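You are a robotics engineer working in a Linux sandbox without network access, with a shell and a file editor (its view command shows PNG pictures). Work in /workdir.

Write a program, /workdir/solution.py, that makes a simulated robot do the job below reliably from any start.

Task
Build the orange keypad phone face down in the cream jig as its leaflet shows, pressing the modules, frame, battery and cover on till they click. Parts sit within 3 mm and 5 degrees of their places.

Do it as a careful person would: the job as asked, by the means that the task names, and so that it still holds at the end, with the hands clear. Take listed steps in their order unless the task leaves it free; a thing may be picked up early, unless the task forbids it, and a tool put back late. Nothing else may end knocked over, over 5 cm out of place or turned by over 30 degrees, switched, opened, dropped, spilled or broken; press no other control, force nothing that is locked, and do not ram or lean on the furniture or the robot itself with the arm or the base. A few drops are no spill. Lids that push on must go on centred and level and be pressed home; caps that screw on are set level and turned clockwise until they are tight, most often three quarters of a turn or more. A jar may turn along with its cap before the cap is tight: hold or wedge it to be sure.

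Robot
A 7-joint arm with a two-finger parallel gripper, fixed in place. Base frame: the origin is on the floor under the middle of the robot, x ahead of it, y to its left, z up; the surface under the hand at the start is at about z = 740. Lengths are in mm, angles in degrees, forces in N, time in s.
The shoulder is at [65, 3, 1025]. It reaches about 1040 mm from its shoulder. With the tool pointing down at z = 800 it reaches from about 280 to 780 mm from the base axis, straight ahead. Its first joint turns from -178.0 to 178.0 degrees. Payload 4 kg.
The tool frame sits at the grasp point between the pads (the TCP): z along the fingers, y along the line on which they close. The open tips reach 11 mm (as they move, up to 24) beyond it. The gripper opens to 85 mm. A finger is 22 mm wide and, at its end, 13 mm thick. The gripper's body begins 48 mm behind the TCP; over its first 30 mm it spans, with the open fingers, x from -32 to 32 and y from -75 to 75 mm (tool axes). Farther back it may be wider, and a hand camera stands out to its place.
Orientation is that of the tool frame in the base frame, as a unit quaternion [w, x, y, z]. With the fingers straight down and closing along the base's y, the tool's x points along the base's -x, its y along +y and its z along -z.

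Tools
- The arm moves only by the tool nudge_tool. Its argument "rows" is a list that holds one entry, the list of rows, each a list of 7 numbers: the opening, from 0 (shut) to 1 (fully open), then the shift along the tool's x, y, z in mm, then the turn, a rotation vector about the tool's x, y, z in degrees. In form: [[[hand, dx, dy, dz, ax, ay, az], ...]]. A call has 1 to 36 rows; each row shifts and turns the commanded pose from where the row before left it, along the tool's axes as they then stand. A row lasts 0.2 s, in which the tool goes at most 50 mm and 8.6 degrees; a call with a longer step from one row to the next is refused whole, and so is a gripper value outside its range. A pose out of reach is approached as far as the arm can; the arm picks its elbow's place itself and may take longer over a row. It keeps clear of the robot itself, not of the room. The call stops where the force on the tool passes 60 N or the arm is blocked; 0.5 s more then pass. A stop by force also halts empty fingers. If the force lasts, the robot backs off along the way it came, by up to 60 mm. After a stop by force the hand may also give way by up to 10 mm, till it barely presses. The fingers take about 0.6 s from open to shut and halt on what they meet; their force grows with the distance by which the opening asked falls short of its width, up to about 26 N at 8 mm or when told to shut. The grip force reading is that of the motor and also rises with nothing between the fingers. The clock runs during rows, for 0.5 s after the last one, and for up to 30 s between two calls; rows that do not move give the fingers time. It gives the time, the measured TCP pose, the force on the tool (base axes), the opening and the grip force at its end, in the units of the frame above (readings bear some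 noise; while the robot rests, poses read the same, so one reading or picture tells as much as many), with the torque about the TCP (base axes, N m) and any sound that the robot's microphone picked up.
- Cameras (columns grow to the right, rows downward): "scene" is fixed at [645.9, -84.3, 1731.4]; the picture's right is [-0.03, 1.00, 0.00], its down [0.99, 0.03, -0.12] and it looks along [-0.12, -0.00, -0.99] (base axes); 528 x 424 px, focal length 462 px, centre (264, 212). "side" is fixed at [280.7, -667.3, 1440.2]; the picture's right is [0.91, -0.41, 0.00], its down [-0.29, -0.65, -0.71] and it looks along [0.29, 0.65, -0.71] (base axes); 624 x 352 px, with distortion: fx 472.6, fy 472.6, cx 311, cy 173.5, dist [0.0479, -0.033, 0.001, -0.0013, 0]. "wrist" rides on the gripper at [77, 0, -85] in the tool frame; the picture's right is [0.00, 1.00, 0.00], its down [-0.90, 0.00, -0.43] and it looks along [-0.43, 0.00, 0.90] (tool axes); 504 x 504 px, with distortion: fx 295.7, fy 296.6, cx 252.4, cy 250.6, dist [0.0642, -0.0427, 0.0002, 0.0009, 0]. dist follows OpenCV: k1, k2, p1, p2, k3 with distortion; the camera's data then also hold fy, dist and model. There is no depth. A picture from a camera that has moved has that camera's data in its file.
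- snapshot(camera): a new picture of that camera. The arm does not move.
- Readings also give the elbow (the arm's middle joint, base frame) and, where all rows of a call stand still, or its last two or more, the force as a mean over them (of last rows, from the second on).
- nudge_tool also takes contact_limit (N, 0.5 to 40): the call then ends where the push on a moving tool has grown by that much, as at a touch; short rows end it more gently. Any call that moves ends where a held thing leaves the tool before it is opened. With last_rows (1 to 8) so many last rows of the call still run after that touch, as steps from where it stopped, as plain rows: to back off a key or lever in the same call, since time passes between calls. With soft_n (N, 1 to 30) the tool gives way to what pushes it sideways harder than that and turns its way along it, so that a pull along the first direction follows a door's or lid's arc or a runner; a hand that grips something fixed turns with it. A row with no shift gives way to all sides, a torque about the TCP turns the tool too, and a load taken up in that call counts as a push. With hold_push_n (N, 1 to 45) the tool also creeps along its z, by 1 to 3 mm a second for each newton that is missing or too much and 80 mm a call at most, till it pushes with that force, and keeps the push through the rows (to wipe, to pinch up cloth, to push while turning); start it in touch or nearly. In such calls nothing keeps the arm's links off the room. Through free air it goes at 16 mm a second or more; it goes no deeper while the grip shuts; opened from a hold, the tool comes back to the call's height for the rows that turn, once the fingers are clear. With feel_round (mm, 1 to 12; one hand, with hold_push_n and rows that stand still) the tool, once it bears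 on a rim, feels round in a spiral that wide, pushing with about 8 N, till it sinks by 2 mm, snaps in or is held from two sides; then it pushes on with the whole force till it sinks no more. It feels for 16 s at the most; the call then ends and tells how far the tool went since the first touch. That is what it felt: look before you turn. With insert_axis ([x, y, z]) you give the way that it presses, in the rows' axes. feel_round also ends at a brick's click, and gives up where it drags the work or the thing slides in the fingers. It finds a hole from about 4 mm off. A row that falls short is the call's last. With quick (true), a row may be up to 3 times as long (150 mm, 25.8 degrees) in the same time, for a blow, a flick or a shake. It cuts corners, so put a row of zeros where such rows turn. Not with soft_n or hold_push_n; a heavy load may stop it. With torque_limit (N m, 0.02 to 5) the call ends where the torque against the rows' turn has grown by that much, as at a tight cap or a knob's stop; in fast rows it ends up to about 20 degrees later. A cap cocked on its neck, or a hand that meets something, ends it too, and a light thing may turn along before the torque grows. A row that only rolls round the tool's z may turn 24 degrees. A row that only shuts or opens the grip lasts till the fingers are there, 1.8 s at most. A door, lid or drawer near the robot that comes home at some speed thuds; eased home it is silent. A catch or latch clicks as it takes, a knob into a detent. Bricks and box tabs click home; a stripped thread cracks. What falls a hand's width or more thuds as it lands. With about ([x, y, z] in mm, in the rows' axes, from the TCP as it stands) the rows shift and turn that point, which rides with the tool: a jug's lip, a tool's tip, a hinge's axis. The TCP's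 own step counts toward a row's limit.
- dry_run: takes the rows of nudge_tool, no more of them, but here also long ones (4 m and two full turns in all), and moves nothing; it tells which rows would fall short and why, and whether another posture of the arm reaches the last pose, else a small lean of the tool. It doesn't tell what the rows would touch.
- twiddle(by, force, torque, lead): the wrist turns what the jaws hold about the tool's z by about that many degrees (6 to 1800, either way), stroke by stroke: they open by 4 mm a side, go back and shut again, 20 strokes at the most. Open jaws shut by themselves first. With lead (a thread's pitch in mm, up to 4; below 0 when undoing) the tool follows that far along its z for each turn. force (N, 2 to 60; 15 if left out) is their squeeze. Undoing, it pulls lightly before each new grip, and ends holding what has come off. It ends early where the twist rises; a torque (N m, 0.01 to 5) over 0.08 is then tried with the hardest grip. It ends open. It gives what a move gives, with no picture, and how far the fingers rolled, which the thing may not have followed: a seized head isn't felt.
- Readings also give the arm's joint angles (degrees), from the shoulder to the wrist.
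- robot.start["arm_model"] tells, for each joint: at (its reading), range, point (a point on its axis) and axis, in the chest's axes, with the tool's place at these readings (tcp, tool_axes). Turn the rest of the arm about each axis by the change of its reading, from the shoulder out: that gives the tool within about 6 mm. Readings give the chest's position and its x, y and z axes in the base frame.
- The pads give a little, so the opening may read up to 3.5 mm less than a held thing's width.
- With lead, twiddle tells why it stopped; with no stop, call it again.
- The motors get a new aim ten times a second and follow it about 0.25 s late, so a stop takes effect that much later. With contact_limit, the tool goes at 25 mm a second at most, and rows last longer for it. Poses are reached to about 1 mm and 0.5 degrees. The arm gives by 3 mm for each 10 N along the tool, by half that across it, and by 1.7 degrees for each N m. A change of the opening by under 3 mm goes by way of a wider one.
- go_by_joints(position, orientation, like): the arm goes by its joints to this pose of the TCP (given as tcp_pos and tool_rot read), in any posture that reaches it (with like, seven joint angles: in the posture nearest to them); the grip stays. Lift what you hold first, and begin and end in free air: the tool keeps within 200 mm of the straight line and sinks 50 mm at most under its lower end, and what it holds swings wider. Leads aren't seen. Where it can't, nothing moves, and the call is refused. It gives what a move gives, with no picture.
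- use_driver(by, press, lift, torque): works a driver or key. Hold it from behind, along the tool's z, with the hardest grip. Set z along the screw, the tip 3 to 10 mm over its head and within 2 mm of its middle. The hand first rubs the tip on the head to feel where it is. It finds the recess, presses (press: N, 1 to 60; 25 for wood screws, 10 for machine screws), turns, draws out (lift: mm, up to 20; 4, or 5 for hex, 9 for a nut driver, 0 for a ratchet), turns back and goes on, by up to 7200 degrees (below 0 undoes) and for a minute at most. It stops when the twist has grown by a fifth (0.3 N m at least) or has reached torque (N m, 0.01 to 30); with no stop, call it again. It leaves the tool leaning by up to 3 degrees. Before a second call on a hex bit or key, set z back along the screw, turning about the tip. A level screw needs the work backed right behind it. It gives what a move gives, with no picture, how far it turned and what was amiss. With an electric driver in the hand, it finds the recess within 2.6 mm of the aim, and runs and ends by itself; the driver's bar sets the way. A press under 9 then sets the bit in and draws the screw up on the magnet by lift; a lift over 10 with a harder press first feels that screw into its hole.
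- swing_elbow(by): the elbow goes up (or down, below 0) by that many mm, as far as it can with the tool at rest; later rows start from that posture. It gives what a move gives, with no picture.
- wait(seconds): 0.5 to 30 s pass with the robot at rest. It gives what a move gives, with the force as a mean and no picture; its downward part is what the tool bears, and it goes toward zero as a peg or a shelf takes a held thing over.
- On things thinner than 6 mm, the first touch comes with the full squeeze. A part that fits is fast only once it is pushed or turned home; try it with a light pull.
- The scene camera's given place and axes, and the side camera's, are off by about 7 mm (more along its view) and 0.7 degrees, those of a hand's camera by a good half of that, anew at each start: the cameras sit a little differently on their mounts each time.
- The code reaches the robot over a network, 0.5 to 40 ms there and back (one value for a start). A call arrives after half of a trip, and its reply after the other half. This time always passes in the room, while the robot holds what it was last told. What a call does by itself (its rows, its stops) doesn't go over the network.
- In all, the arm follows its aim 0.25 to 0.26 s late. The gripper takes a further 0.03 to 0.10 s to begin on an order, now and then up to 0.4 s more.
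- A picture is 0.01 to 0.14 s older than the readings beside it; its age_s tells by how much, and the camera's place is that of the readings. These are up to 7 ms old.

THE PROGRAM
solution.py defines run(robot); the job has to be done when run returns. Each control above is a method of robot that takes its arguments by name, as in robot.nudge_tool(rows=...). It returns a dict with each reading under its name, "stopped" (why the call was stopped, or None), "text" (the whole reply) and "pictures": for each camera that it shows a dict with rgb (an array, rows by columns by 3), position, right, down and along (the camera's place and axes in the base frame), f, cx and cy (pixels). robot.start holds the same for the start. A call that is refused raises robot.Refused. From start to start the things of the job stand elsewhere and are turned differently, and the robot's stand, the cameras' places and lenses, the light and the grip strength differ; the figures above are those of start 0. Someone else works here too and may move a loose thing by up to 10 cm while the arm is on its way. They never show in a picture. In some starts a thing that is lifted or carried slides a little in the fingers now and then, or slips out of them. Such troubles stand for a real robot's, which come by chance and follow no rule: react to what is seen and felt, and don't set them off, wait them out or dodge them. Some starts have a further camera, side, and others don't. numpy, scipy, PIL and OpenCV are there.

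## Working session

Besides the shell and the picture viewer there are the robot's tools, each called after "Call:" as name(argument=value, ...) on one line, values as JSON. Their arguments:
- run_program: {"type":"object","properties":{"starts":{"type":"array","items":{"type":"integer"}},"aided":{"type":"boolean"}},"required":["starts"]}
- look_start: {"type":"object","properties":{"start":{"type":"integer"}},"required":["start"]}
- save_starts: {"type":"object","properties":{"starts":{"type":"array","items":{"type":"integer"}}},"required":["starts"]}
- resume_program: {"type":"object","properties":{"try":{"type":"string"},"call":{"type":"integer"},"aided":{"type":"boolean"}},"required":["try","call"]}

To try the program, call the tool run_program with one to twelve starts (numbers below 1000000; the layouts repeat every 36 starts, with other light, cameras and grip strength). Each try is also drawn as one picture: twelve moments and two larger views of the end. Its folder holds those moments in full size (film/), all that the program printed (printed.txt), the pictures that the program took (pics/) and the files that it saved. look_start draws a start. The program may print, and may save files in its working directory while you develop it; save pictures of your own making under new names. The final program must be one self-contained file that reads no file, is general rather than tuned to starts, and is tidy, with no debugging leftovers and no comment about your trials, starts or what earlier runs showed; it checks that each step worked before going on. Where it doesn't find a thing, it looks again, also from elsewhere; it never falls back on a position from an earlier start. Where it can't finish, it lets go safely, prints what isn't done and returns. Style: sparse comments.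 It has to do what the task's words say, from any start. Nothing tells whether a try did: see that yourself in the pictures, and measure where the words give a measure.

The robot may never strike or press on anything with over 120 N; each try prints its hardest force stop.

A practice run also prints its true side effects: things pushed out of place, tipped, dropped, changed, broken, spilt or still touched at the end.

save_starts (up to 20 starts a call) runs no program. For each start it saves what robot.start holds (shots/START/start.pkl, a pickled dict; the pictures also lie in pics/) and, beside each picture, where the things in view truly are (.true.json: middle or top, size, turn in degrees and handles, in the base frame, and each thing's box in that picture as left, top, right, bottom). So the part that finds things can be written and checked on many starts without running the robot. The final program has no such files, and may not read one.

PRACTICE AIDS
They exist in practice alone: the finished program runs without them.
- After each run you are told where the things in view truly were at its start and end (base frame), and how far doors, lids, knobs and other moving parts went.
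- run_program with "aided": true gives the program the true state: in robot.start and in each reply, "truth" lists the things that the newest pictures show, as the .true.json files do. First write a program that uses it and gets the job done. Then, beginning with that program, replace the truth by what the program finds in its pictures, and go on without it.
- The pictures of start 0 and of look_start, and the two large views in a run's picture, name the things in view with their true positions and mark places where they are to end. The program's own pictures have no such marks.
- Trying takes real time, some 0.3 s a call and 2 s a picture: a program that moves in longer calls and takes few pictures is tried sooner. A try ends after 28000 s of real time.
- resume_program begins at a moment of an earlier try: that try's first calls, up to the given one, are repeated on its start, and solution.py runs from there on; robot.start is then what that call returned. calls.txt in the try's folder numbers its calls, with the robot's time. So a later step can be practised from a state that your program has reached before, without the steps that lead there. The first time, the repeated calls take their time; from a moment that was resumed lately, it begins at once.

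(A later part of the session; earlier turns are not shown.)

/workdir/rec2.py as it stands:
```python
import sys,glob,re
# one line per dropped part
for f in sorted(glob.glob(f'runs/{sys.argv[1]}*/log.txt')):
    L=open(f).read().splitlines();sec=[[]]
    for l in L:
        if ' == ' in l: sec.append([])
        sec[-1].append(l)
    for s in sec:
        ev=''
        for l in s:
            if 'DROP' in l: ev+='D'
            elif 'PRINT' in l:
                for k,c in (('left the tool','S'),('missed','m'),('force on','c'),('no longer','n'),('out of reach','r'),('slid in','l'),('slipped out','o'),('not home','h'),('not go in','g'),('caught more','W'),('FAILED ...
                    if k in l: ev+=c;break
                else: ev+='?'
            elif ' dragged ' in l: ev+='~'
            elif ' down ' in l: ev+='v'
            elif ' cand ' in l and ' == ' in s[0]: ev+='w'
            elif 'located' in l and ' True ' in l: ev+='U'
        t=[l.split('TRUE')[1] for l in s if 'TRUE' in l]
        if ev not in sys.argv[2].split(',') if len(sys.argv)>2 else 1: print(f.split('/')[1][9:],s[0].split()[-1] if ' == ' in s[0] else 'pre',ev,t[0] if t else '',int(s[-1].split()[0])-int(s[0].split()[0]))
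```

Call:
run_program(starts=[146,7,33,12,142,35,6,157,159,26,20,9], aided=true)

```text
start 146: the program ran to its end; ended at 1308 s after 751 calls; force stops 0; side effects: none; picture: runs/041_start146/film.png
truly, at the start (base frame, mm): front housing middle [591.0, 239.0, 757.0], turned -91.0 degrees; rubber keypad middle [611.0, -90.0, 755.0], turned -81.0 degrees; display module middle [619.0, -169.0, 754.0], turned -88.0 degrees; earpiece middle [744.0, -61.0, 754.0], turned -79.0 degrees; main board middle [588.0, 149.0, 754.0], turned -93.0 degrees; round loudspeaker middle [686.0, -82.0, 755.0], turned -84.0 degrees; camera block middle [779.0, -113.0, 756.0], turned -78.0 degrees; torch lamp middle [784.0, -165.0, 756.0], turned -84.0 degrees; buzzer motor middle [794.0, -56.0, 755.0], turned -89.0 degrees; middle frame middle [759.0, 268.0, 757.0], turned -1.0 degrees; block battery middle [704.0, -161.0, 757.0], turned -80.0 degrees; battery cover middle [748.0, 145.0, 754.0], turned -91.0 degrees; port bung middle [571.0, 439.0, 757.0], turned -87.0 degrees; push button middle [605.0, 405.0, 757.0], turned -90.0 degrees
truly, at the end (base frame, mm): front housing middle [665.0, 35.0, 753.0], turned -90.0 degrees; rubber keypad middle [611.0, -90.0, 755.0], turned -81.0 degrees; display module middle [619.0, -169.0, 754.0], turned -88.0 degrees; earpiece middle [744.0, -61.0, 754.0], turned -79.0 degrees; main board middle [665.0, 34.0, 756.0], turned -90.0 degrees; round loudspeaker middle [686.0, -82.0, 755.0], turned -84.0 degrees; camera block middle [779.0, -113.0, 756.0], turned -78.0 degrees; torch lamp middle [784.0, -165.0, 756.0], turned -84.0 degrees; buzzer motor middle [794.0, -56.0, 755.0], turned -89.0 degrees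; middle frame middle [665.0, 35.0, 760.0], turned -90.0 degrees; block battery middle [647.0, 34.0, 763.0], turned -90.0 degrees; battery cover middle [665.0, 35.0, 767.0], turned -90.0 degrees; shell board middle [669.0, 192.0, 746.0], turned -91.0 degrees; module board middle [710.0, -120.0, 746.0], turned -84.0 degrees; keypad phone leaflet middle [992.0, 115.0, 873.0], turned -84.0 degrees; push button middle [605.0, 405.0, 757.0], turned -90.0 degrees
built

start 7: the program ran to its end; ended at 1688 s after 929 calls; force stops 0; side effects: none; picture: runs/041_start7/film.png
truly, at the start (base frame, mm): front housing middle [603.0, 194.0, 757.0], turned -85.0 degrees; rubber keypad middle [586.0, -160.0, 755.0], turned -87.0 degrees; display module middle [585.0, -240.0, 754.0], turned -94.0 degrees; earpiece middle [721.0, -145.0, 754.0], turned -85.0 degrees; main board middle [610.0, 105.0, 754.0], turned -87.0 degrees; round loudspeaker middle [661.0, -160.0, 755.0], turned -90.0 degrees; camera block middle [751.0, -201.0, 756.0], turned -84.0 degrees; torch lamp middle [750.0, -253.0, 756.0], turned -90.0 degrees; buzzer motor middle [771.0, -146.0, 755.0], turned -95.0 degrees; middle frame middle [776.0, 252.0, 754.0], turned -80.0 degrees; block battery middle [670.0, -240.0, 757.0], turned -86.0 degrees; battery cover middle [770.0, 117.0, 754.0], turned -85.0 degrees; shell board middle [687.0, 156.0, 746.0], turned -85.0 degrees; module board middle [681.0, -200.0, 746.0], turned -90.0 degrees; port bung middle [571.0, 389.0, 757.0], turned -87.0 degrees
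truly, at the end (base frame, mm): front housing middle [665.0, -15.0, 753.0], turned -90.0 degrees; rubber keypad middle [586.0, -160.0, 755.0], turned -87.0 degrees; display module middle [585.0, -240.0, 754.0], turned -94.0 degrees; earpiece middle [721.0, -145.0, 754.0], turned -85.0 degrees; main board middle [666.0, -16.0, 756.0], turned -90.0 degrees; round loudspeaker middle [661.0, -160.0, 755.0], turned -90.0 degrees; camera block middle [751.0, -201.0, 756.0], turned -84.0 degrees; torch lamp middle [750.0, -253.0, 756.0], turned -90.0 degrees; buzzer motor middle [771.0, -146.0, 755.0], turned -95.0 degrees; middle frame middle [665.0, -15.0, 760.0], turned -90.0 degrees; block battery middle [647.0, -15.0, 763.0], turned -90.0 degrees; battery cover middle [665.0, -15.0, 767.0], turned -90.0 degrees; shell board middle [686.0, 155.0, 746.0], turned -85.0 degrees; module board middle [681.0, -200.0, 746.0], turned -90.0 degrees; keypad phone leaflet middle [1005.0, -7.0, 873.0], turned -100.0 degrees; power bank sleeve middle [785.0, 345.0, 781.0], turned -87.0 degrees
built

start 33: the program ran to its end; ended at 1512 s after 888 calls; force stops 0; side effects: none; picture: runs/041_start33/film.png
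truly, at the start (base frame, mm): front housing middle [522.0, 258.0, 757.0], turned -81.0 degrees; rubber keypad middle [466.0, -120.0, 755.0], turned -74.0 degrees; display module middle [484.0, -198.0, 754.0], turned -81.0 degrees; earpiece middle [594.0, -74.0, 754.0], turned -72.0 degrees; main board middle [537.0, 169.0, 754.0], turned -83.0 degrees; round loudspeaker middle [539.0, -102.0, 755.0], turned -77.0 degrees; camera block middle [636.0, -121.0, 756.0], turned -71.0 degrees; torch lamp middle [647.0, -171.0, 756.0], turned -77.0 degrees; buzzer motor middle [642.0, -63.0, 755.0], turned -82.0 degrees; middle frame middle [551.0, 63.0, 756.0], turned -88.0 degrees; block battery middle [567.0, -178.0, 757.0], turned -73.0 degrees; battery cover middle [695.0, 195.0, 754.0], turned -81.0 degrees; push button middle [505.0, 405.0, 757.0], turned -90.0 degrees; port bung middle [471.0, 439.0, 757.0], turned -87.0 degrees; charge display middle [539.0, 443.0, 757.0], turned -94.0 degrees; shell board middle [609.0, 227.0, 746.0], turned -81.0 degrees
truly, at the end (base frame, mm): front housing middle [565.0, 34.0, 753.0], turned -90.0 degrees; rubber keypad middle [466.0, -120.0, 755.0], turned -74.0 degrees; display module middle [484.0, -198.0, 754.0], turned -81.0 degrees; earpiece middle [594.0, -74.0, 754.0], turned -72.0 degrees; main board middle [565.0, 34.0, 756.0], turned -90.0 degrees; round loudspeaker middle [539.0, -102.0, 755.0], turned -77.0 degrees; camera block middle [636.0, -121.0, 756.0], turned -71.0 degrees; torch lamp middle [647.0, -171.0, 756.0], turned -77.0 degrees; buzzer motor middle [642.0, -63.0, 755.0], turned -82.0 degrees; middle frame middle [565.0, 34.0, 760.0], turned -90.0 degrees; block battery middle [547.0, 35.0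, 763.0], turned -90.0 degrees; battery cover middle [565.0, 34.0, 767.0], turned -90.0 degrees; module board middle [567.0, -137.0, 746.0], turned -77.0 degrees; shell board middle [610.0, 226.0, 746.0], turned -80.0 degrees; power bank sleeve middle [685.0, 395.0, 781.0], turned -87.0 degrees; keypad phone leaflet middle [936.0, 120.0, 873.0], turned -77.0 degrees
built

start 12: the program ran to its end; ended at 1923 s after 1134 calls; force stops 0; side effects: none; picture: runs/041_start12/film.png
truly, at the start (base frame, mm): front housing middle [494.0, 229.0, 757.0], turned -87.0 degrees; rubber keypad middle [558.0, -152.0, 755.0], turned -92.0 degrees; display module middle [550.0, -232.0, 754.0], turned -99.0 degrees; earpiece middle [694.0, -150.0, 754.0], turned -90.0 degrees; main board middle [498.0, 139.0, 754.0], turned -89.0 degrees; round loudspeaker middle [632.0, -159.0, 755.0], turned -95.0 degrees; camera block middle [718.0, -207.0, 756.0], turned -89.0 degrees; torch lamp middle [714.0, -259.0, 756.0], turned -95.0 degrees; buzzer motor middle [743.0, -154.0, 755.0], turned -100.0 degrees; middle frame middle [532.0, -1.0, 757.0], turned 132.0 degrees; block battery middle [635.0, -240.0, 757.0], turned -91.0 degrees; battery cover middle [658.0, 147.0, 754.0], turned -87.0 degrees; module board middle [649.0, -201.0, 746.0], turned -95.0 degrees
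truly, at the end (base frame, mm): front housing middle [565.0, -16.0, 753.0], turned -90.0 degrees; rubber keypad middle [558.0, -152.0, 755.0], turned -92.0 degrees; display module middle [550.0, -232.0, 754.0], turned -99.0 degrees; earpiece middle [694.0, -150.0, 754.0], turned -90.0 degrees; main board middle [565.0, -16.0, 756.0], turned -90.0 degrees; round loudspeaker middle [632.0, -159.0, 755.0], turned -95.0 degrees; camera block middle [718.0, -207.0, 756.0], turned -89.0 degrees; torch lamp middle [714.0, -259.0, 756.0], turned -95.0 degrees; buzzer motor middle [743.0, -154.0, 755.0], turned -100.0 degrees; middle frame middle [565.0, -16.0, 760.0], turned -90.0 degrees; block battery middle [547.0, -16.0, 763.0], turned -90.0 degrees; battery cover middle [565.0, -16.0, 767.0], turned -90.0 degrees; shell board middle [576.0, 188.0, 746.0], turned -87.0 degrees; module board middle [649.0, -201.0, 746.0], turned -95.0 degrees; push button middle [505.0, 355.0, 757.0], turned -90.0 degrees; power bank sleeve middle [685.0, 345.0, 781.0], turned -87.0 degrees
built

start 142: the program ran to its end; ended at 1372 s after 801 calls; force stops 0; side effects: none; picture: runs/041_start142/film.png
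truly, at the start (base frame, mm): front housing middle [504.0, 206.0, 757.0], turned -85.0 degrees; rubber keypad middle [481.0, -162.0, 755.0], turned -80.0 degrees; display module middle [490.0, -242.0, 754.0], turned -87.0 degrees; earpiece middle [613.0, -131.0, 754.0], turned -78.0 degrees; main board middle [512.0, 116.0, 754.0], turned -87.0 degrees; round loudspeaker middle [555.0, -153.0, 755.0], turned -83.0 degrees; camera block middle [649.0, -182.0, 756.0], turned -77.0 degrees; torch lamp middle [656.0, -234.0, 756.0], turned -83.0 degrees; buzzer motor middle [663.0, -125.0, 755.0], turned -88.0 degrees; middle frame middle [462.0, -9.0, 754.0], turned 118.0 degrees; block battery middle [575.0, -232.0, 757.0], turned -79.0 degrees; battery cover middle [671.0, 131.0, 754.0], turned -85.0 degrees; module board middle [580.0, -191.0, 746.0], turned -83.0 degrees
truly, at the end (base frame, mm): front housing middle [565.0, -15.0, 753.0], turned -90.0 degrees; rubber keypad middle [481.0, -162.0, 755.0], turned -80.0 degrees; display module middle [490.0, -242.0, 754.0], turned -87.0 degrees; earpiece middle [613.0, -131.0, 754.0], turned -78.0 degrees; main board middle [565.0, -15.0, 756.0], turned -90.0 degrees; round loudspeaker middle [555.0, -153.0, 755.0], turned -83.0 degrees; camera block middle [649.0, -182.0, 756.0], turned -77.0 degrees; torch lamp middle [656.0, -234.0, 756.0], turned -83.0 degrees; buzzer motor middle [663.0, -125.0, 755.0], turned -88.0 degrees; middle frame middle [565.0, -15.0, 760.0], turned -90.0 degrees; block battery middle [547.0, -15.0, 763.0], turned -90.0 degrees; battery cover middle [565.0, -15.0, 767.0], turned -90.0 degrees; module board middle [580.0, -191.0, 746.0], turned -83.0 degrees; shell board middle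 [588.0, 168.0, 746.0], turned -85.0 degrees; power bank sleeve middle [685.0, 345.0, 781.0], turned -87.0 degrees; port bung middle [471.0, 389.0, 757.0], turned -87.0 degrees
built

start 35: the program ran to its end; ended at 1557 s after 870 calls; force stops 0; side effects: none; picture: runs/041_start35/film.png
truly, at the start (base frame, mm): front housing middle [541.0, 234.0, 757.0], turned -89.0 degrees; rubber keypad middle [485.0, -161.0, 755.0], turned -92.0 degrees; display module middle [479.0, -240.0, 754.0], turned -99.0 degrees; earpiece middle [621.0, -157.0, 754.0], turned -90.0 degrees; main board middle [542.0, 144.0, 754.0], turned -91.0 degrees; round loudspeaker middle [560.0, -167.0, 755.0], turned -95.0 degrees; camera block middle [646.0, -214.0, 756.0], turned -89.0 degrees; torch lamp middle [642.0, -266.0, 756.0], turned -95.0 degrees; buzzer motor middle [671.0, -161.0, 755.0], turned -100.0 degrees; middle frame middle [633.0, -45.0, 754.0], turned 177.0 degrees; block battery middle [563.0, -247.0, 757.0], turned -91.0 degrees; battery cover middle [702.0, 146.0, 754.0], turned -89.0 degrees; module board middle [577.0, -208.0, 746.0], turned -95.0 degrees; shell board middle [621.0, 190.0, 746.0], turned -89.0 degrees
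truly, at the end (base frame, mm): front housing middle [565.0, -15.0, 753.0], turned -90.0 degrees; rubber keypad middle [485.0, -161.0, 755.0], turned -92.0 degrees; display module middle [479.0, -240.0, 754.0], turned -99.0 degrees; earpiece middle [621.0, -157.0, 754.0], turned -90.0 degrees; main board middle [565.0, -15.0, 756.0], turned -90.0 degrees; round loudspeaker middle [560.0, -167.0, 755.0], turned -95.0 degrees; camera block middle [646.0, -214.0, 756.0], turned -89.0 degrees; torch lamp middle [642.0, -266.0, 756.0], turned -95.0 degrees; buzzer motor middle [671.0, -161.0, 755.0], turned -100.0 degrees; middle frame middle [565.0, -15.0, 760.0], turned -90.0 degrees; block battery middle [547.0, -15.0, 763.0], turned -90.0 degrees; battery cover middle [565.0, -15.0, 767.0], turned -90.0 degrees; module board middle [577.0, -208.0, 746.0], turned -95.0 degrees; shell board middle [622.0, 190.0, 746.0], turned -89.0 degrees; push button middle [505.0, 355.0, 757.0], turned -90.0 degrees; power bank sleeve middle [685.0, 345.0, 781.0], turned -87.0 degrees
built

start 6: the program ran to its end; ended at 1539 s after 883 calls; force stops 0; side effects: none; picture: runs/041_start6/film.png
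truly, at the start (base frame, mm): front housing middle [497.0, 233.0, 757.0], turned -90.0 degrees; rubber keypad middle [413.0, -155.0, 755.0], turned -88.0 degrees; display module middle [412.0, -235.0, 754.0], turned -95.0 degrees; earpiece middle [548.0, -142.0, 754.0], turned -86.0 degrees; main board middle [498.0, 143.0, 754.0], turned -92.0 degrees; round loudspeaker middle [488.0, -156.0, 755.0], turned -91.0 degrees; camera block middle [578.0, -197.0, 756.0], turned -85.0 degrees; torch lamp middle [577.0, -249.0, 756.0], turned -91.0 degrees; buzzer motor middle [598.0, -142.0, 755.0], turned -96.0 degrees; middle frame middle [421.0, 13.0, 754.0], turned 55.0 degrees; block battery middle [497.0, -236.0, 757.0], turned -87.0 degrees; battery cover middle [658.0, 144.0, 754.0], turned -90.0 degrees; module board middle [508.0, -196.0, 746.0], turned -91.0 degrees
truly, at the end (base frame, mm): front housing middle [515.0, -15.0, 753.0], turned -90.0 degrees; rubber keypad middle [413.0, -155.0, 755.0], turned -88.0 degrees; display module middle [412.0, -235.0, 754.0], turned -95.0 degrees; earpiece middle [548.0, -142.0, 754.0], turned -86.0 degrees; main board middle [515.0, -15.0, 756.0], turned -90.0 degrees; round loudspeaker middle [488.0, -156.0, 755.0], turned -91.0 degrees; camera block middle [578.0, -197.0, 756.0], turned -85.0 degrees; torch lamp middle [577.0, -249.0, 756.0], turned -91.0 degrees; buzzer motor middle [598.0, -142.0, 755.0], turned -96.0 degrees; middle frame middle [515.0, -15.0, 760.0], turned -90.0 degrees; block battery middle [497.0, -16.0, 763.0], turned -89.0 degrees; battery cover middle [515.0, -15.0, 767.0], turned -90.0 degrees; module board middle [508.0, -196.0, 746.0], turned -91.0 degrees; shell board middle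 [578.0, 189.0, 746.0], turned -90.0 degrees; push button middle [455.0, 355.0, 757.0], turned -90.0 degrees; keypad phone leaflet middle [868.0, 3.0, 873.0], turned -84.0 degrees
built

start 157: the program ran to its end; ended at 1250 s after 715 calls; force stops 0; side effects: none; picture: runs/041_start157/film.png
truly, at the start (base frame, mm): front housing middle [571.0, 243.0, 757.0], turned -92.0 degrees; rubber keypad middle [551.0, -105.0, 755.0], turned -75.0 degrees; display module middle [568.0, -183.0, 754.0], turned -82.0 degrees; earpiece middle [680.0, -61.0, 754.0], turned -73.0 degrees; main board middle [567.0, 153.0, 754.0], turned -94.0 degrees; round loudspeaker middle [624.0, -89.0, 755.0], turned -78.0 degrees; camera block middle [721.0, -109.0, 756.0], turned -72.0 degrees; torch lamp middle [732.0, -160.0, 756.0], turned -78.0 degrees; buzzer motor middle [728.0, -51.0, 755.0], turned -83.0 degrees; middle frame middle [765.0, 225.0, 757.0], turned 76.0 degrees; block battery middle [651.0, -165.0, 757.0], turned -74.0 degrees; battery cover middle [727.0, 148.0, 754.0], turned -92.0 degrees; push button middle [555.0, 405.0, 757.0], turned -90.0 degrees; port bung middle [521.0, 439.0, 757.0], turned -87.0 degrees; charge display middle [589.0, 443.0, 757.0], turned -94.0 degrees; fittings board middle [555.0, 465.0, 746.0], turned -90.0 degrees
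truly, at the end (base frame, mm): front housing middle [615.0, 35.0, 753.0], turned -90.0 degrees; rubber keypad middle [551.0, -105.0, 755.0], turned -75.0 degrees; display module middle [568.0, -183.0, 754.0], turned -82.0 degrees; earpiece middle [680.0, -61.0, 754.0], turned -73.0 degrees; main board middle [615.0, 35.0, 756.0], turned -90.0 degrees; round loudspeaker middle [624.0, -89.0, 755.0], turned -78.0 degrees; camera block middle [721.0, -109.0, 756.0], turned -72.0 degrees; torch lamp middle [732.0, -160.0, 756.0], turned -78.0 degrees; buzzer motor middle [728.0, -51.0, 755.0], turned -83.0 degrees; middle frame middle [615.0, 35.0, 760.0], turned -90.0 degrees; block battery middle [597.0, 34.0, 763.0], turned -90.0 degrees; battery cover middle [615.0, 35.0, 767.0], turned -90.0 degrees; module board middle [652.0, -124.0, 746.0], turned -78.0 degrees; shell board middle [649.0, 196.0, 746.0], turned -92.0 degrees; push button middle [555.0, 405.0, 757.0], turned -90.0 degrees; power bank sleeve middle [735.0, 395.0, 781.0], turned -87.0 degrees
built

start 159: the program ran to its end; ended at 1151 s after 679 calls; force stops 0; side effects: none; picture: runs/041_start159/film.png
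truly, at the start (base frame, mm): front housing middle [576.0, 240.0, 757.0], turned -92.0 degrees; rubber keypad middle [595.0, -124.0, 755.0], turned -79.0 degrees; display module middle [606.0, -203.0, 754.0], turned -86.0 degrees; earpiece middle [726.0, -90.0, 754.0], turned -77.0 degrees; main board middle [572.0, 150.0, 754.0], turned -94.0 degrees; round loudspeaker middle [669.0, -114.0, 755.0], turned -82.0 degrees; camera block middle [764.0, -141.0, 756.0], turned -76.0 degrees; torch lamp middle [771.0, -192.0, 756.0], turned -82.0 degrees; buzzer motor middle [776.0, -83.0, 755.0], turned -87.0 degrees; middle frame middle [732.0, 284.0, 753.0], turned 91.0 degrees; block battery middle [690.0, -191.0, 757.0], turned -78.0 degrees; battery cover middle [732.0, 143.0, 754.0], turned -92.0 degrees; module board middle [694.0, -150.0, 746.0], turned -82.0 degrees; shell board middle [654.0, 192.0, 746.0], turned -92.0 degrees
truly, at the end (base frame, mm): front housing middle [615.0, 34.0, 753.0], turned -90.0 degrees; rubber keypad middle [595.0, -124.0, 755.0], turned -79.0 degrees; display module middle [606.0, -203.0, 754.0], turned -86.0 degrees; earpiece middle [726.0, -90.0, 754.0], turned -77.0 degrees; main board middle [615.0, 34.0, 756.0], turned -90.0 degrees; round loudspeaker middle [669.0, -114.0, 755.0], turned -82.0 degrees; camera block middle [764.0, -141.0, 756.0], turned -76.0 degrees; torch lamp middle [771.0, -192.0, 756.0], turned -82.0 degrees; buzzer motor middle [776.0, -83.0, 755.0], turned -87.0 degrees; middle frame middle [615.0, 34.0, 760.0], turned -90.0 degrees; block battery middle [597.0, 34.0, 763.0], turned -90.0 degrees; battery cover middle [615.0, 34.0, 767.0], turned -91.0 degrees; shell board middle [654.0,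 191.0, 746.0], turned -92.0 degrees; module board middle [694.0, -150.0, 746.0], turned -82.0 degrees; keypad phone leaflet middle [967.0, -8.0, 873.0], turned -89.0 degrees; push button middle [555.0, 405.0, 757.0], turned -90.0 degrees
built

start 26: the program ran to its end; ended at 1600 s after 890 calls; force stops 0; side effects: none; picture: runs/041_start26/film.png
truly, at the start (base frame, mm): front housing middle [615.0, 255.0, 757.0], turned -90.0 degrees; rubber keypad middle [557.0, -99.0, 755.0], turned -88.0 degrees; display module middle [556.0, -179.0, 754.0], turned -95.0 degrees; earpiece middle [693.0, -86.0, 754.0], turned -86.0 degrees; main board middle [617.0, 164.0, 754.0], turned -93.0 degrees; round loudspeaker middle [632.0, -100.0, 755.0], turned -91.0 degrees; camera block middle [722.0, -141.0, 756.0], turned -85.0 degrees; torch lamp middle [721.0, -193.0, 756.0], turned -91.0 degrees; buzzer motor middle [743.0, -86.0, 755.0], turned -96.0 degrees; middle frame middle [532.0, 116.0, 753.0], turned -83.0 degrees; block battery middle [641.0, -180.0, 757.0], turned -87.0 degrees; battery cover middle [775.0, 165.0, 754.0], turned -90.0 degrees; module board middle [652.0, -140.0, 746.0], turned -91.0 degrees
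truly, at the end (base frame, mm): front housing middle [665.0, 34.0, 753.0], turned -90.0 degrees; rubber keypad middle [557.0, -99.0, 755.0], turned -88.0 degrees; display module middle [556.0, -179.0, 754.0], turned -95.0 degrees; earpiece middle [693.0, -86.0, 754.0], turned -86.0 degrees; main board middle [665.0, 34.0, 756.0], turned -90.0 degrees; round loudspeaker middle [632.0, -100.0, 755.0], turned -91.0 degrees; buzzer motor middle [743.0, -86.0, 755.0], turned -96.0 degrees; middle frame middle [665.0, 34.0, 760.0], turned -90.0 degrees; block battery middle [647.0, 34.0, 763.0], turned -91.0 degrees; battery cover middle [665.0, 34.0, 767.0], turned -90.0 degrees; module board middle [652.0, -140.0, 746.0], turned -91.0 degrees; shell board middle [695.0, 210.0, 746.0], turned -90.0 degrees; keypad phone leaflet middle [1009.0, 55.0, 873.0], turned -94.0 degrees; push button middle [605.0, 405.0, 757.0], turned -90.0 degrees; power bank sleeve middle [785.0, 395.0, 781.0], turned -87.0 degrees; port bung middle [571.0, 439.0, 757.0], turned -87.0 degrees
built

start 20: the program ran to its end; ended at 1391 s after 762 calls; force stops 0; side effects: none; picture: runs/041_start20/film.png
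truly, at the start (base frame, mm): front housing middle [515.0, 155.0, 757.0], turned -90.0 degrees; rubber keypad middle [488.0, -206.0, 755.0], turned -94.0 degrees; display module middle [478.0, -285.0, 754.0], turned -101.0 degrees; earpiece middle [624.0, -207.0, 754.0], turned -92.0 degrees; main board middle [515.0, 65.0, 754.0], turned -92.0 degrees; round loudspeaker middle [562.0, -215.0, 755.0], turned -97.0 degrees; camera block middle [647.0, -265.0, 756.0], turned -91.0 degrees; torch lamp middle [641.0, -317.0, 756.0], turned -97.0 degrees; buzzer motor middle [673.0, -213.0, 755.0], turned -102.0 degrees; middle frame middle [497.0, -27.0, 756.0], turned -136.0 degrees; block battery middle [563.0, -295.0, 757.0], turned -93.0 degrees; battery cover middle [675.0, 65.0, 754.0], turned -90.0 degrees; module board middle [577.0, -257.0, 746.0], turned -97.0 degrees; shell board middle [595.0, 110.0, 746.0], turned -90.0 degrees
truly, at the end (base frame, mm): front housing middle [565.0, -65.0, 753.0], turned -90.0 degrees; rubber keypad middle [488.0, -206.0, 755.0], turned -94.0 degrees; display module middle [478.0, -285.0, 754.0], turned -101.0 degrees; earpiece middle [624.0, -207.0, 754.0], turned -92.0 degrees; main board middle [565.0, -66.0, 756.0], turned -90.0 degrees; round loudspeaker middle [562.0, -215.0, 755.0], turned -97.0 degrees; camera block middle [647.0, -265.0, 756.0], turned -91.0 degrees; torch lamp middle [641.0, -317.0, 756.0], turned -97.0 degrees; buzzer motor middle [673.0, -213.0, 755.0], turned -102.0 degrees; middle frame middle [565.0, -65.0, 760.0], turned -90.0 degrees; block battery middle [547.0, -65.0, 763.0], turned -90.0 degrees; battery cover middle [565.0, -65.0, 767.0], turned -90.0 degrees; shell board middle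 [595.0, 110.0, 746.0], turned -90.0 degrees; module board middle [577.0, -257.0, 746.0], turned -97.0 degrees; keypad phone leaflet middle [910.0, -28.0, 873.0], turned -77.0 degrees; push button middle [505.0, 305.0, 757.0], turned -90.0 degrees
built

start 9: the program ran to its end; ended at 1655 s after 871 calls; force stops 0; side effects: none; picture: runs/041_start9/film.png
truly, at the start (base frame, mm): front housing middle [515.0, 332.0, 757.0], turned -96.0 degrees; rubber keypad middle [515.0, -63.0, 755.0], turned -88.0 degrees; display module middle [513.0, -143.0, 754.0], turned -95.0 degrees; earpiece middle [651.0, -52.0, 754.0], turned -86.0 degrees; main board middle [505.0, 243.0, 754.0], turned -98.0 degrees; round loudspeaker middle [590.0, -65.0, 755.0], turned -91.0 degrees; camera block middle [679.0, -107.0, 756.0], turned -85.0 degrees; torch lamp middle [678.0, -159.0, 756.0], turned -91.0 degrees; buzzer motor middle [701.0, -53.0, 755.0], turned -96.0 degrees; middle frame middle [704.0, 79.0, 751.0], turned 29.0 degrees; block battery middle [598.0, -145.0, 757.0], turned -87.0 degrees; battery cover middle [664.0, 225.0, 754.0], turned -96.0 degrees; shell board middle [590.0, 279.0, 746.0], turned -96.0 degrees; module board middle [609.0, -106.0, 746.0], turned -91.0 degrees
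truly, at the end (base frame, mm): front housing middle [565.0, 85.0, 753.0], turned -90.0 degrees; rubber keypad middle [515.0, -63.0, 755.0], turned -88.0 degrees; display module middle [513.0, -143.0, 754.0], turned -95.0 degrees; earpiece middle [651.0, -52.0, 754.0], turned -86.0 degrees; main board middle [565.0, 85.0, 756.0], turned -90.0 degrees; round loudspeaker middle [590.0, -65.0, 755.0], turned -91.0 degrees; camera block middle [679.0, -107.0, 756.0], turned -85.0 degrees; torch lamp middle [678.0, -159.0, 756.0], turned -91.0 degrees; buzzer motor middle [701.0, -53.0, 755.0], turned -96.0 degrees; middle frame middle [565.0, 85.0, 760.0], turned -90.0 degrees; block battery middle [547.0, 85.0, 763.0], turned -89.0 degrees; battery cover middle [565.0, 85.0, 767.0], turned -90.0 degrees; module board middle [609.0, -106.0, 746.0], turned -91.0 degrees; shell board middle [590.0, 279.0, 746.0], turned -96.0 degrees; push button middle [505.0, 455.0, 757.0], turned -90.0 degrees; keypad phone leaflet middle [932.0, 109.0, 873.0], turned -96.0 degrees
built
```

```bash
cd /workdir; python rec2.py 041 '' | cut -c1-130
```

```text
12 pre v  [652.0, 236.0, 756.0] -87.0 2 [747.0, 766.0] 58
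12 housing Dv  [535.0, 88.0, 752.0] -89.0 14 [740.0, 763.0] 96
12 board Dm~DSoSvD~  [509.0, 114.0, 752.0] -89.0 15 [743.0, 761.0] 259
12 battery vvUSUvUvvv  [499.0, 137.0, 757.0] 88.0 180 [752.0, 761.0] 266
12 cover DDcc~cmc~mcmDmv  [632.0, 106.0, 750.0] -81.0 12 [740.0, 760.0] 363
142 pre v  [665.0, 221.0, 755.0] -85.0 3 [745.0, 766.0] 61
142 housing D  [527.0, 114.0, 760.0] -87.0 0 [755.0, 765.0] 89
142 board Dm~DvD~v  [515.0, 105.0, 754.0] -87.0 0 [752.0, 755.0] 240
142 battery vvUvvv  [512.0, 115.0, 757.0] 101.0 180 [752.0, 761.0] 178
142 cover DDvD  [645.0, 91.0, 750.0] -82.0 13 [740.0, 760.0] 177
146 pre v  [753.0, 235.0, 755.0] -92.0 3 [745.0, 766.0] 61
146 housing D  [631.0, 131.0, 760.0] -90.0 2 [754.0, 767.0] 80
146 board DvDvD~  [598.0, 133.0, 754.0] -87.0 0 [752.0, 755.0] 196
146 battery vSUvUvvS  [588.0, 134.0, 757.0] 106.0 180 [752.0, 761.0] 188
146 cover DmDD~  [737.0, 127.0, 753.0] -95.0 5 [747.0, 759.0] 142
157 pre vv  [615.0, 35.0, 755.0] -90.0 0 [748.0, 762.0] 90
157 housing D  [591.0, 146.0, 760.0] -91.0 0 [755.0, 765.0] 69
157 board D~DvD~  [573.0, 133.0, 753.0] -92.0 15 [745.0, 762.0] 201
157 battery vvUvv  [567.0, 153.0, 757.0] 106.0 180 [752.0, 761.0] 156
157 cover D~DD  [698.0, 111.0, 750.0] -93.0 15 [740.0, 759.0] 137
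159 pre vv  [615.0, 35.0, 755.0] -90.0 0 [748.0, 762.0] 85
159 housing Dv  [587.0, 177.0, 758.0] -92.0 15 [745.0, 770.0] 86
159 board DDDv  [571.0, 147.0, 754.0] -95.0 0 [752.0, 755.0] 137
159 battery vvUvvv  [573.0, 148.0, 757.0] 102.0 180 [752.0, 761.0] 180
159 cover DDD  [726.0, 141.0, 753.0] -92.0 1 [749.0, 756.0] 105
20 pre v  [673.0, 154.0, 756.0] -90.0 2 [747.0, 766.0] 59
20 housing DS~  [541.0, 27.0, 754.0] -92.0 20 [740.0, 768.0] 105
20 board ~DvD~vD~  [520.0, 65.0, 754.0] -89.0 0 [752.0, 755.0] 216
20 battery vvUvv  [514.0, 63.0, 757.0] 87.0 180 [752.0, 761.0] 162
20 cover mDDD  [673.0, 61.0, 753.0] -91.0 1 [749.0, 757.0] 167
26 pre UccccUvv  [775.0, 257.0, 759.0] -90.0 180 [752.0, 766.0] 130
26 housing D  [637.0, 161.0, 760.0] -91.0 0 [755.0, 765.0] 57
26 board DvD~vDSS  [619.0, 157.0, 754.0] -93.0 0 [752.0, 755.0] 219
26 frame v  [775.0, 252.0, 759.0] -90.0 0 [752.0, 766.0] 96
26 battery vvUvvv  [617.0, 164.0, 757.0] 93.0 180 [752.0, 761.0] 194
26 cover DD~DSv  [766.0, 145.0, 753.0] -92.0 6 [746.0, 759.0] 172
33 pre v  [678.0, 285.0, 756.0] -81.0 2 [747.0, 766.0] 57
33 housing Dv  [547.0, 126.0, 753.0] -83.0 17 [740.0, 765.0] 113
33 board DvD~D~v  [539.0, 159.0, 754.0] -83.0 0 [752.0, 755.0] 210
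33 battery vvUvv  [538.0, 166.0, 757.0] 108.0 180 [752.0, 761.0] 188
33 cover DvDDSmm  [666.0, 152.0, 750.0] -80.0 14 [740.0, 759.0] 254
35 pre v  [698.0, 237.0, 756.0] -89.0 2 [747.0, 766.0] 58
35 housing Do~v  [554.0, 90.0, 749.0] -90.0 8 [740.0, 757.0] 146
35 board D~DvDS~m~Sv  [546.0, 124.0, 753.0] -85.0 15 [744.0, 763.0] 297
35 battery vvUvv  [543.0, 145.0, 757.0] 89.0 180 [752.0, 761.0] 149
35 cover mDDmD  [700.0, 139.0, 754.0] -91.0 4 [748.0, 759.0] 162
6 pre v  [655.0, 234.0, 756.0] -90.0 2 [747.0, 766.0] 59
6 housing Dmv  [508.0, 173.0, 758.0] -100.0 12 [745.0, 770.0] 129
6 board D~DvDv  [501.0, 116.0, 751.0] -92.0 15 [742.0, 760.0] 219
6 battery vvUvvv  [498.0, 144.0, 757.0] 94.0 180 [752.0, 761.0] 198
6 cover nD~~DDv  [580.0, 71.0, 742.0] -90.0 0 [740.0, 744.0] 194
7 pre v  [765.0, 207.0, 755.0] -85.0 3 [745.0, 766.0] 62
7 housing Do~  [638.0, 66.0, 754.0] -87.0 19 [740.0, 767.0] 124
7 board ~DvDvDv  [611.0, 106.0, 754.0] -78.0 0 [752.0, 755.0] 231
7 battery vvUvv  [610.0, 103.0, 757.0] 94.0 180 [752.0, 761.0] 158
7 cover DD~~~w~cD~c  [758.0, 103.0, 753.0] -87.0 5 [747.0, 759.0] 265
9 pre v  [672.0, 316.0, 756.0] -96.0 2 [747.0, 766.0] 60
9 housing Dv  [544.0, 185.0, 753.0] -93.0 16 [740.0, 767.0] 76
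9 board DvDS~S~vD~v  [511.0, 226.0, 754.0] -97.0 0 [752.0, 755.0] 331
9 battery vvUvvv  [504.0, 241.0, 757.0] 93.0 180 [752.0, 761.0] 181
9 cover DDDm~  [649.0, 203.0, 752.0] -95.0 9 [744.0, 760.0] 147
```

```bash
cd /workdir; F='stereo|measured|    !|hover|push[36]|hold|inspect|base|before|press'; awk '/== cover/,0' runs/041_start12/log.txt | grep -Ev "$F" | cut -c1-150; echo; awk '/== cover/,0' runs/041_start7/log.txt | grep -Ev "$F" | cut -c1-150
```

```text
 770 p090 == cover
 776 p092   located cover False (657.89 147.46 751.15 | 1.3 -1.9 -87.04)
 776 p092   grip (0, 0.0, 0.0, 0.8, 56.0, 0.0, 0.0) True cost 0.3 bite 2.8
 796 p093   shut 56.1 [-0.96  0.04  0.12] [-0.63 -0.06  0.29]
 800 p093   DROP cover 8 0.0
 808 p095   located cover False (632.65 106.86 747.94 | 1.8 9.7 -80.77)
 808 p095   TRUE [632.0, 106.0, 750.0] -81.0 12 [740.0, 760.0]
 808 p095   grip (0, 0.0, 0.0, 0.8, 56.0, 0.0, 0.0) True cost 0.3 bite 2.8
 819 p096   shut 55.9 [-0.02  0.12 -0.03] [ 0.33  0.32 -0.13]
 823 p096   DROP cover 8 0.0
 831 p098   located cover False (618.79 82.25 745.10 | 0.0 0.0 -81.97)
 831 p098   TRUE [619.0, 82.0, 745.0] -82.0 6 [740.0, 751.0]
 831 p098   grip (0, 0.0, -20.0, 0.8, 56.0, 0.0, 0.0) True cost 1.3 bite 2.8
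 835 p099 PRINT the arm stopped: stopped in row 4: the force on the tool changed by as much as was asked; the commanded pose now lies on the row's lin
 843 p101   located cover False (618.70 82.41 743.58 | 0.3 3.3 -81.89)
 843 p101   TRUE [619.0, 82.0, 745.0] -82.0 6 [740.0, 751.0]
 846 p102   tray moved (0.75 -0.32 0.00 | 0.0 0.0 -0.19) 0.66
 846 p102   grip (0, 0.0, -38.0, 0.8, 56.0, 0.0, 0.0) True cost 2.2 bite 2.8
 850 p103 PRINT the arm stopped: stopped in row 5: the force on the tool changed by as much as was asked; the commanded pose now lies on the row's lin
 858 p105   located cover False (618.84 82.32 743.30 | 0.2 3.6 -81.90)
 858 p105   TRUE [619.0, 82.0, 745.0] -82.0 6 [740.0, 751.0]
 861 p106   tray moved (-0.02 0.06 0.00 | 0.0 0.0 -0.03) 0.63
 861 p106   grip (0, 0.0, -20.0, 0.8, 56.0, 0.0, 0.0) True cost 7.3 bite 2.8
 861 p106   drag? [-11.41  -3.73   0.  ] 6.8 11.3
 866 p106   dragged 12.0 [1.2 0.6 3.1] None
 876 p108   located cover False (618.45 82.21 743.62 | 0.3 3.3 -81.91)
 876 p108   TRUE [618.0, 82.0, 745.0] -82.0 6 [740.0, 751.0]
 876 p108   grip (0, 0.0, -20.0, 0.8, 56.0, 0.0, 0.0) True cost 1.3 bite 2.8
 880 p109 PRINT the arm stopped: stopped in row 5: the force on the tool changed by as much as was asked; the commanded pose now lies on the row's lin
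 888 p111   located cover False (618.50 82.17 745.10 | 0.0 0.0 -82.01)
 888 p111   TRUE [618.0, 82.0, 745.0] -82.0 6 [740.0, 751.0]
 891 p112   tray moved (-0.17 0.17 0.00 | 0.0 0.0 0.02) 0.68
 891 p112   grip (0, 0.0, -38.0, 0.8, 56.0, 0.0, 0.0) True cost 2.2 bite 2.8
 899 p113   shut 47.7 [-0.11  0.3   0.63] [-0.23 -0.65 -0.53]
 902 p113 PRINT the grip on the cover missed
 910 p115   located cover False (619.23 80.05 743.22 | 0.3 3.1 -80.64)
 910 p115   TRUE [619.0, 79.0, 745.0] -81.0 5 [740.0, 751.0]
 913 p116   tray moved (-0.05 -0.19 0.00 | 0.0 0.0 -0.13) 0.67
 913 p116   grip (0, 0.0, 0.0, 0.8, 56.0, 0.0, 0.0) True cost 0.3 bite 2.8
 917 p117 PRINT the arm stopped: stopped in row 5: the force on the tool changed by as much as was asked; the commanded pose now lies on the row's lin
 925 p119   located cover False (619.15 79.76 743.47 | 0.4 3.0 -80.63)
 925 p119   TRUE [619.0, 79.0, 745.0] -81.0 5 [740.0, 751.0]
 928 p120   tray moved (0.45 0.17 0.00 | 0.0 0.0 0.06) 0.68
 928 p120   grip (0, 0.0, 0.0, 0.8, 56.0, 0.0, 0.0) True cost 6.3 bite 2.8
 928 p120   drag? [12.   -0.13 -0.  ] 6.8 12.3
 933 p120   dragged 12.3 [-2.2 -0.3  3. ] None
 943 p122   located cover False (619.84 79.48 745.10 | 0.0 0.0 -80.69)
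 943 p122   TRUE [620.0, 79.0, 745.0] -81.0 5 [740.0, 751.0]
 943 p122   grip (0, 0.0, -20.0, 0.8, 56.0, 0.0, 0.0) True cost 1.3 bite 2.8
 956 p123   shut 47.6 [-0.26  0.69  0.98] [ 0.48  0.4  -0.63]
 959 p123 PRINT the grip on the cover missed
 967 p125   located cover False (621.24 75.88 743.50 | 0.4 2.5 -79.65)
 967 p125   TRUE [621.0, 75.0, 745.0] -80.0 5 [740.0, 750.0]
 970 p126   tray moved (-0.21 -0.00 0.00 | 0.0 0.0 0.11) 0.65
 970 p126   grip (0, 0.0, 0.0, 0.8, 56.0, 0.0, 0.0) True cost 0.3 bite 2.8
 974 p127 PRINT the arm stopped: stopped in row 5: the force on the tool changed by as much as was asked; the commanded pose now lies on the row's lin
 982 p129   located cover False (621.35 75.72 743.36 | 0.4 2.3 -79.65)
 982 p129   TRUE [621.0, 75.0, 745.0] -80.0 5 [740.0, 750.0]
 985 p130   tray moved (-0.34 0.08 0.00 | 0.0 0.0 -0.09) 0.73
 985 p130   grip (0, 0.0, 20.0, 0.8, 56.0, 0.0, 0.0) True cost 1.1 bite 3.0
 996 p131   shut 47.1 [-0.31  0.45  1.09] [ 0.42 -0.99 -3.9 ]
 999 p131 PRINT the grip on the cover missed
1007 p133   located cover False (622.02 71.88 743.17 | 0.3 2.3 -80.80)
1007 p133   TRUE [622.0, 71.0, 745.0] -81.0 5 [740.0, 750.0]
1011 p134   tray moved (0.16 -0.21 0.00 | 0.0 0.0 0.09) 0.68
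1011 p134   grip (0, 0.0, 38.0, 0.8, 56.0, 0.0, 0.0) True cost 2.2 bite 2.8
1026 p135   shut 55.7 [-0.23  0.02  0.86] [ 0.04  0.11 -0.5 ]
1030 p135   DROP cover 6 0.3
1038 p137   located cover False (622.00 71.09 747.14 | -0.2 -5.9 -78.21)
1038 p137   TRUE [622.0, 71.0, 749.0] -78.0 3 [745.0, 752.0]
1038 p137   grip (0, 0.0, 20.0, -2.1, 56.0, 0.0, 6.0) False cost 6.5 bite 2.8
1051 p138   sound True [0.8 0.5 0.5] 765.0
1054 p138   sound False [-0.6  0.6  0.3] 764.7
1056 p138   shut 48.3 [-0.29  1.49  1.67] [ 0.83 -1.78 -0.95]
1059 p138 PRINT the grip on the cover missed
1067 p140   located cover False (621.95 69.35 742.86 | 0.2 2.0 -81.61)
1067 p140   TRUE [622.0, 69.0, 745.0] -82.0 4 [740.0, 750.0]
1070 p141   tray moved (-0.09 -0.11 0.00 | 0.0 0.0 0.05) 0.66
1070 p141   grip (0, 0.0, 38.0, 0.8, 56.0, 0.0, 0.0) False cost 7.4 bite 2.4
1079 p142   sound True [0.  0.1 0.2] 761.0
1082 p142   sound True [ 0.  -0.3  1. ] 763.1
1085 p142   shut 55.9 [0.07 0.38 1.92] [-0.88 -0.01  0.52]
1088 p142   weigh [-0.04  0.06 -0.16]
1092 p142   down (0.54 -0.40 -2.46 | -0.1 -0.1 0.15) 55.9
1103 p144   located cover False (492.01 227.99 749.24 | -0.2 -1.5 -86.36)
1103 p144   TRUE [492.0, 228.0, 751.0] -86.0 0 [749.0, 753.0]
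1103 p144   grip (0, 0.0, 0.0, 0.8, 56.0, 0.0, 0.0) True cost 0.6 bite 3.0
1114 p145   shut 56.1 [-0.03  0.08  0.14] [-0.25 -0.49 -0.  ]
1133 p147 PRINT built

 663 p078 == cover
 669 p080   located cover False (769.77 117.36 751.54 | 1.5 -2.1 -85.27)
 669 p080   grip (0, 0.0, 0.0, 0.8, 56.0, 0.0, 0.0) True cost 0.3 bite 2.8
 677 p081   shut 55.7 [-0.17  0.15 -0.01] [-0.13  0.52 -0.3 ]
 681 p081   DROP cover 7 0.0
 689 p083   located cover False (758.82 103.47 751.80 | 1.4 3.5 -86.47)
 689 p083   TRUE [758.0, 103.0, 753.0] -87.0 5 [747.0, 759.0]
 689 p083   grip (0, 0.0, 0.0, 0.8, 56.0, 0.0, 0.0) True cost 0.3 bite 2.8
 699 p084   shut 56.0 [ 0.05 -0.1   0.1 ] [-0.36  0.41 -0.01]
 703 p084   DROP cover 7 0.0
 711 p086   located cover False (721.86 57.50 747.42 | -0.3 -3.4 -86.79)
 711 p086   TRUE [722.0, 58.0, 749.0] -87.0 3 [745.0, 753.0]
 711 p086   grip (0, 0.0, 0.0, 0.8, 56.0, 0.0, 0.0) False cost 47.8 bite 0.0
 711 p086   drag? [  0.67 -11.98  -0.  ] 11.7 47.8
 716 p086   dragged 11.5 [-0.1  0.8  3.6] None
 726 p088   located cover False (719.27 53.89 747.51 | -0.7 -3.5 -80.45)
 726 p088   TRUE [719.0, 54.0, 749.0] -81.0 3 [745.0, 753.0]
 726 p088   grip (0, 0.0, 20.0, 0.8, 56.0, 0.0, 0.0) False cost 48.9 bite 0.0
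 726 p088   drag? [48.   -0.38 -0.  ] 12.7 48.9
 732 p088   dragged 53.1 [-0.9  0.4  2.7] None
 742 p090   located cover False (755.83 59.57 747.18 | -0.6 -3.3 -82.70)
 742 p090   TRUE [756.0, 59.0, 749.0] -83.0 3 [745.0, 753.0]
 742 p090   grip (0, 0.0, 0.0, 0.8, 56.0, 0.0, 0.0) False cost 47.9 bite 0.0
 742 p090   drag? [-89.9    4.24   0.  ] 10.9 47.9
 749 p090   dragged 99.8 [ 1.5 -0.8  3.5] None
 765 p094   cand cover [(np.float64(0.59), '(747.21 60.48 747.98 | -0.5 1.2 -83.92)'), (np.float64(0.18), '(718.08 59.38 754.30 | -13.5 -4.6 102.87)')
 771 p096   located cover False (746.92 61.07 747.48 | -0.4 -3.6 -83.51)
 771 p096   TRUE [747.0, 61.0, 749.0] -84.0 3 [745.0, 753.0]
 771 p096   grip (0, 0.0, 0.0, 0.8, 56.0, 0.0, 0.0) False cost 47.8 bite 0.0
 771 p096   drag? [-47.91   2.94   0.  ] 18.4 47.8
 777 p096   dragged 53.9 [ 2.1 -0.7  2.6] None
 787 p098   located cover False (735.82 62.59 747.93 | -0.1 -4.9 -84.40)
 787 p098   TRUE [736.0, 62.0, 749.0] -85.0 3 [745.0, 753.0]
 787 p098   grip (0, 0.0, -20.0, 0.8, 56.0, 0.0, 0.0) True cost 1.4 bite 2.8
 791 p099 PRINT the arm stopped: stopped in row 5: the force on the tool changed by as much as was asked; the commanded pose now lies on the row's lin
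 799 p101   located cover False (735.95 62.39 747.45 | -0.3 -3.3 -84.32)
 799 p101   TRUE [736.0, 62.0, 749.0] -85.0 3 [745.0, 753.0]
 802 p102   tray moved (0.81 -0.42 0.00 | 0.0 0.0 0.01) 0.79
 802 p102   grip (0, 0.0, -38.0, 0.8, 56.0, 0.0, 0.0) True cost 2.0 bite 3.0
 811 p103   shut 56.2 [ 0.02 -0.12  0.29] [-0.52  0.15  0.21]
 815 p103   DROP cover 7 0.2
 823 p105   located cover False (728.93 58.23 747.37 | -0.5 -3.5 -83.89)
 823 p105   TRUE [729.0, 58.0, 749.0] -84.0 3 [745.0, 753.0]
 823 p105   grip (0, 0.0, 0.0, 0.8, 56.0, 0.0, 0.0) False cost 47.8 bite 0.0
 823 p105   drag? [-65.85   4.47   0.  ] 10.0 47.8
 830 p105   dragged 74.4 [ 1.5 -0.2  2.9] None
 840 p107   located cover False (714.09 60.13 747.14 | -0.5 -3.6 -85.00)
 840 p107   TRUE [714.0, 60.0, 749.0] -85.0 3 [745.0, 753.0]
 840 p107   grip (0, 0.0, 0.0, 0.8, 56.0, 0.0, 0.0) True cost 0.3 bite 2.8
 844 p108 PRINT the arm stopped: stopped in row 5: the force on the tool changed by as much as was asked; the commanded pose now lies on the row's lin
 852 p110   located cover False (714.05 60.09 747.29 | -0.4 -3.4 -85.10)
 852 p110   TRUE [714.0, 60.0, 749.0] -85.0 3 [745.0, 753.0]
 855 p111   tray moved (0.11 0.14 0.00 | 0.0 0.0 0.03) 0.74
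 855 p111   grip (0, 0.0, -20.0, 0.8, 56.0, 0.0, 0.0) True cost 1.3 bite 2.8
 863 p112   shut 56.4 [ 0.08 -0.05  0.22] [-0.26 -0.44 -0.17]
 928 p115 PRINT built
```

```bash
cd /workdir && F='stereo|measured|hover|push[36]|hold|inspect|base|press|tray \[|stock|cand'; awk '1;/== housing/{exit}' runs/041_start26/log.txt | grep -Ev "$F" | cut -c1-170; for s in 20 7; do awk '/== board/,/DROP/' runs/041_start$s/log.txt | grep -Ev "$F" | cut -c1-150 | head -14; done
```

```text
  31 p010 calibrated [-1.78 -2.05 -1.65] [ 0.47 -0.2  -0.06] 0.95 11 ['(557.68 -98.51 751.77 | 0.0 0.0 -87.79)', '(556.17 -178.75 752.00 | 0.0 0.0 -94.82)', '(641.14 -179
  37 p012   located frame True (532.41 117.10 746.12 | 3.8 9.5 -83.47)
  40 p013   before (-0.21 -0.40 0.00 | -0.0 0.0 0.12) 0.69
  45 p013   sound False [0.2 0.4 0.2] 768.1
  48 p013   shut 56.0 [ 0.08 -0.06  0.07] [-0.75  0.54  1.16]
  51 p013   weigh [ 0.05 -0.06 -0.19]
  53 p013     ! ["stopped in row 3: the force on the tool changed by as much as was asked; the commanded pose now lies on the row's line, as far along as the tool got"] s
  53 p013 PRINT the arm stopped: stopped in row 3: the force on the tool changed by as much as was asked; the commanded pose now lies on the row's line, as far along as t
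  57 p013     ! ["stopped in row 4: the force on the tool changed by as much as was asked; the commanded pose now lies on the row's line, as far along as the tool got"] s
  57 p013 PRINT the arm stopped: stopped in row 4: the force on the tool changed by as much as was asked; the commanded pose now lies on the row's line, as far along as t
  61 p013     ! ["stopped in row 4: the force on the tool changed by as much as was asked; the commanded pose now lies on the row's line, as far along as the tool got"] s
  61 p013 PRINT the arm stopped: stopped in row 4: the force on the tool changed by as much as was asked; the commanded pose now lies on the row's line, as far along as t
  65 p013     ! ["stopped in row 4: the force on the tool changed by as much as was asked; the commanded pose now lies on the row's line, as far along as the tool got"] s
  65 p013 PRINT the arm stopped: stopped in row 4: the force on the tool changed by as much as was asked; the commanded pose now lies on the row's line, as far along as t
  75 p015   located frame True (774.77 257.24 752.00 | 0.0 0.0 -89.85)
  75 p015   TRUE [775.0, 257.0, 759.0] -90.0 180 [752.0, 766.0]
  81 p017   located jig False (665.01 34.76 740.00 | 0.0 0.0 -90.03)
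  81 p017   roll (90, 0.0, -63.0, 11.7, 2.0, 48.0, 0.0) 0.0
  84 p018   before (-0.02 0.37 0.00 | 0.0 0.0 -0.02) 0.65
  95 p018   sound False [-1.  -0.5 -0.2] 777.7
  98 p018   shut 1.9 [-0.26  0.1   1.36] [-0.73 -0.3   0.27]
 101 p018   weigh [ 0.01  0.02 -0.14]
 105 p018   down (-1.96 0.81 -1.68 | -0.0 -0.2 -0.10) 1.8
 110 p018   roll (90, 0.0, -55.2, 14.5, 17.5, 48.0, 0.0) 0.0
 114 p019   before (0.02 -0.77 -0.00 | -0.0 0.0 0.46) 0.6
 117 p019   sound False [ 0.2 -0.3  0.2] 789.5
 120 p019   shut 17.6 [-0.16  0.05  0.07] [ 0.19 -0.37  2.08]
 123 p019   weigh [-0.14  0.02 -0.12]
 127 p019   down (-0.47 0.56 1.85 | 0.2 0.3 0.14) 17.6
 138 p021   located frame False (775.05 251.90 752.00 | 0.0 0.0 -89.76)
 138 p021   TRUE [775.0, 252.0, 759.0] -90.0 0 [752.0, 766.0]
 144 p023   located jig False (665.03 34.80 740.00 | 0.0 0.0 -90.04)
 146 p024   label 0.27 0.01
 149 p024   touch 0.0
 151 p024 == housing
 185 p032 == board
 192 p034   located board False (518.96 90.71 750.55 | -0.0 -12.5 -89.51)
 195 p035   tray moved (-0.27 0.10 0.00 | 0.0 0.0 -0.07) 0.94
 195 p035   grip (0, 5.5, 26.6, 0.2, 39.5, 0.0, 3.0) False cost 14.0 bite 1.4
 195 p035   drag? [  0.26 -30.    -0.  ] 9.2 14.0
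 200 p035   dragged 32.8 [-0.2  1.1  2.7] None
 210 p037   located board False (520.13 65.06 752.10 | 0.0 0.0 -89.05)
 210 p037   TRUE [520.0, 65.0, 754.0] -89.0 0 [752.0, 755.0]
 210 p037   grip (0, 0.0, 0.0, -1.2, 50.6, 0.0, 0.0) True cost 2.0 bite 2.2
 213 p038   before (-0.03 0.18 0.00 | 0.0 0.0 -0.04) 0.82
 220 p038   shut 50.1 [-0.1   0.1  -0.04] [-0.33  0.27 -0.14]
 224 p038   DROP board 8 0.3
 207 p032 == board
 213 p034   located board False (606.59 128.00 751.24 | -1.3 -11.6 -78.52)
 216 p035   tray moved (-0.38 0.02 0.00 | 0.0 0.0 -0.06) 0.93
 216 p035   grip (0, 0.0, -54.0, -3.8, 50.6, 4.0, 6.0) False cost 12.3 bite 2.0
 216 p035   drag? [  4.78 -23.52  -0.  ] 11.2 12.3
 221 p035   dragged 26.3 [-0.1  0.8  3.2] None
 231 p037   located board False (610.88 106.69 752.10 | 0.0 0.0 -78.01)
 231 p037   TRUE [611.0, 106.0, 754.0] -78.0 0 [752.0, 755.0]
 231 p037   grip (0, 0.0, 0.0, -1.2, 50.6, 0.0, 0.0) True cost 2.0 bite 2.2
 234 p038   before (0.16 0.03 0.00 | 0.0 0.0 -0.07) 0.8
 238 p038   shut 50.4 [-0.08 -0.12  0.95] [-0.3  -0.56 -0.24]
 242 p038   DROP board 7 0.0
```

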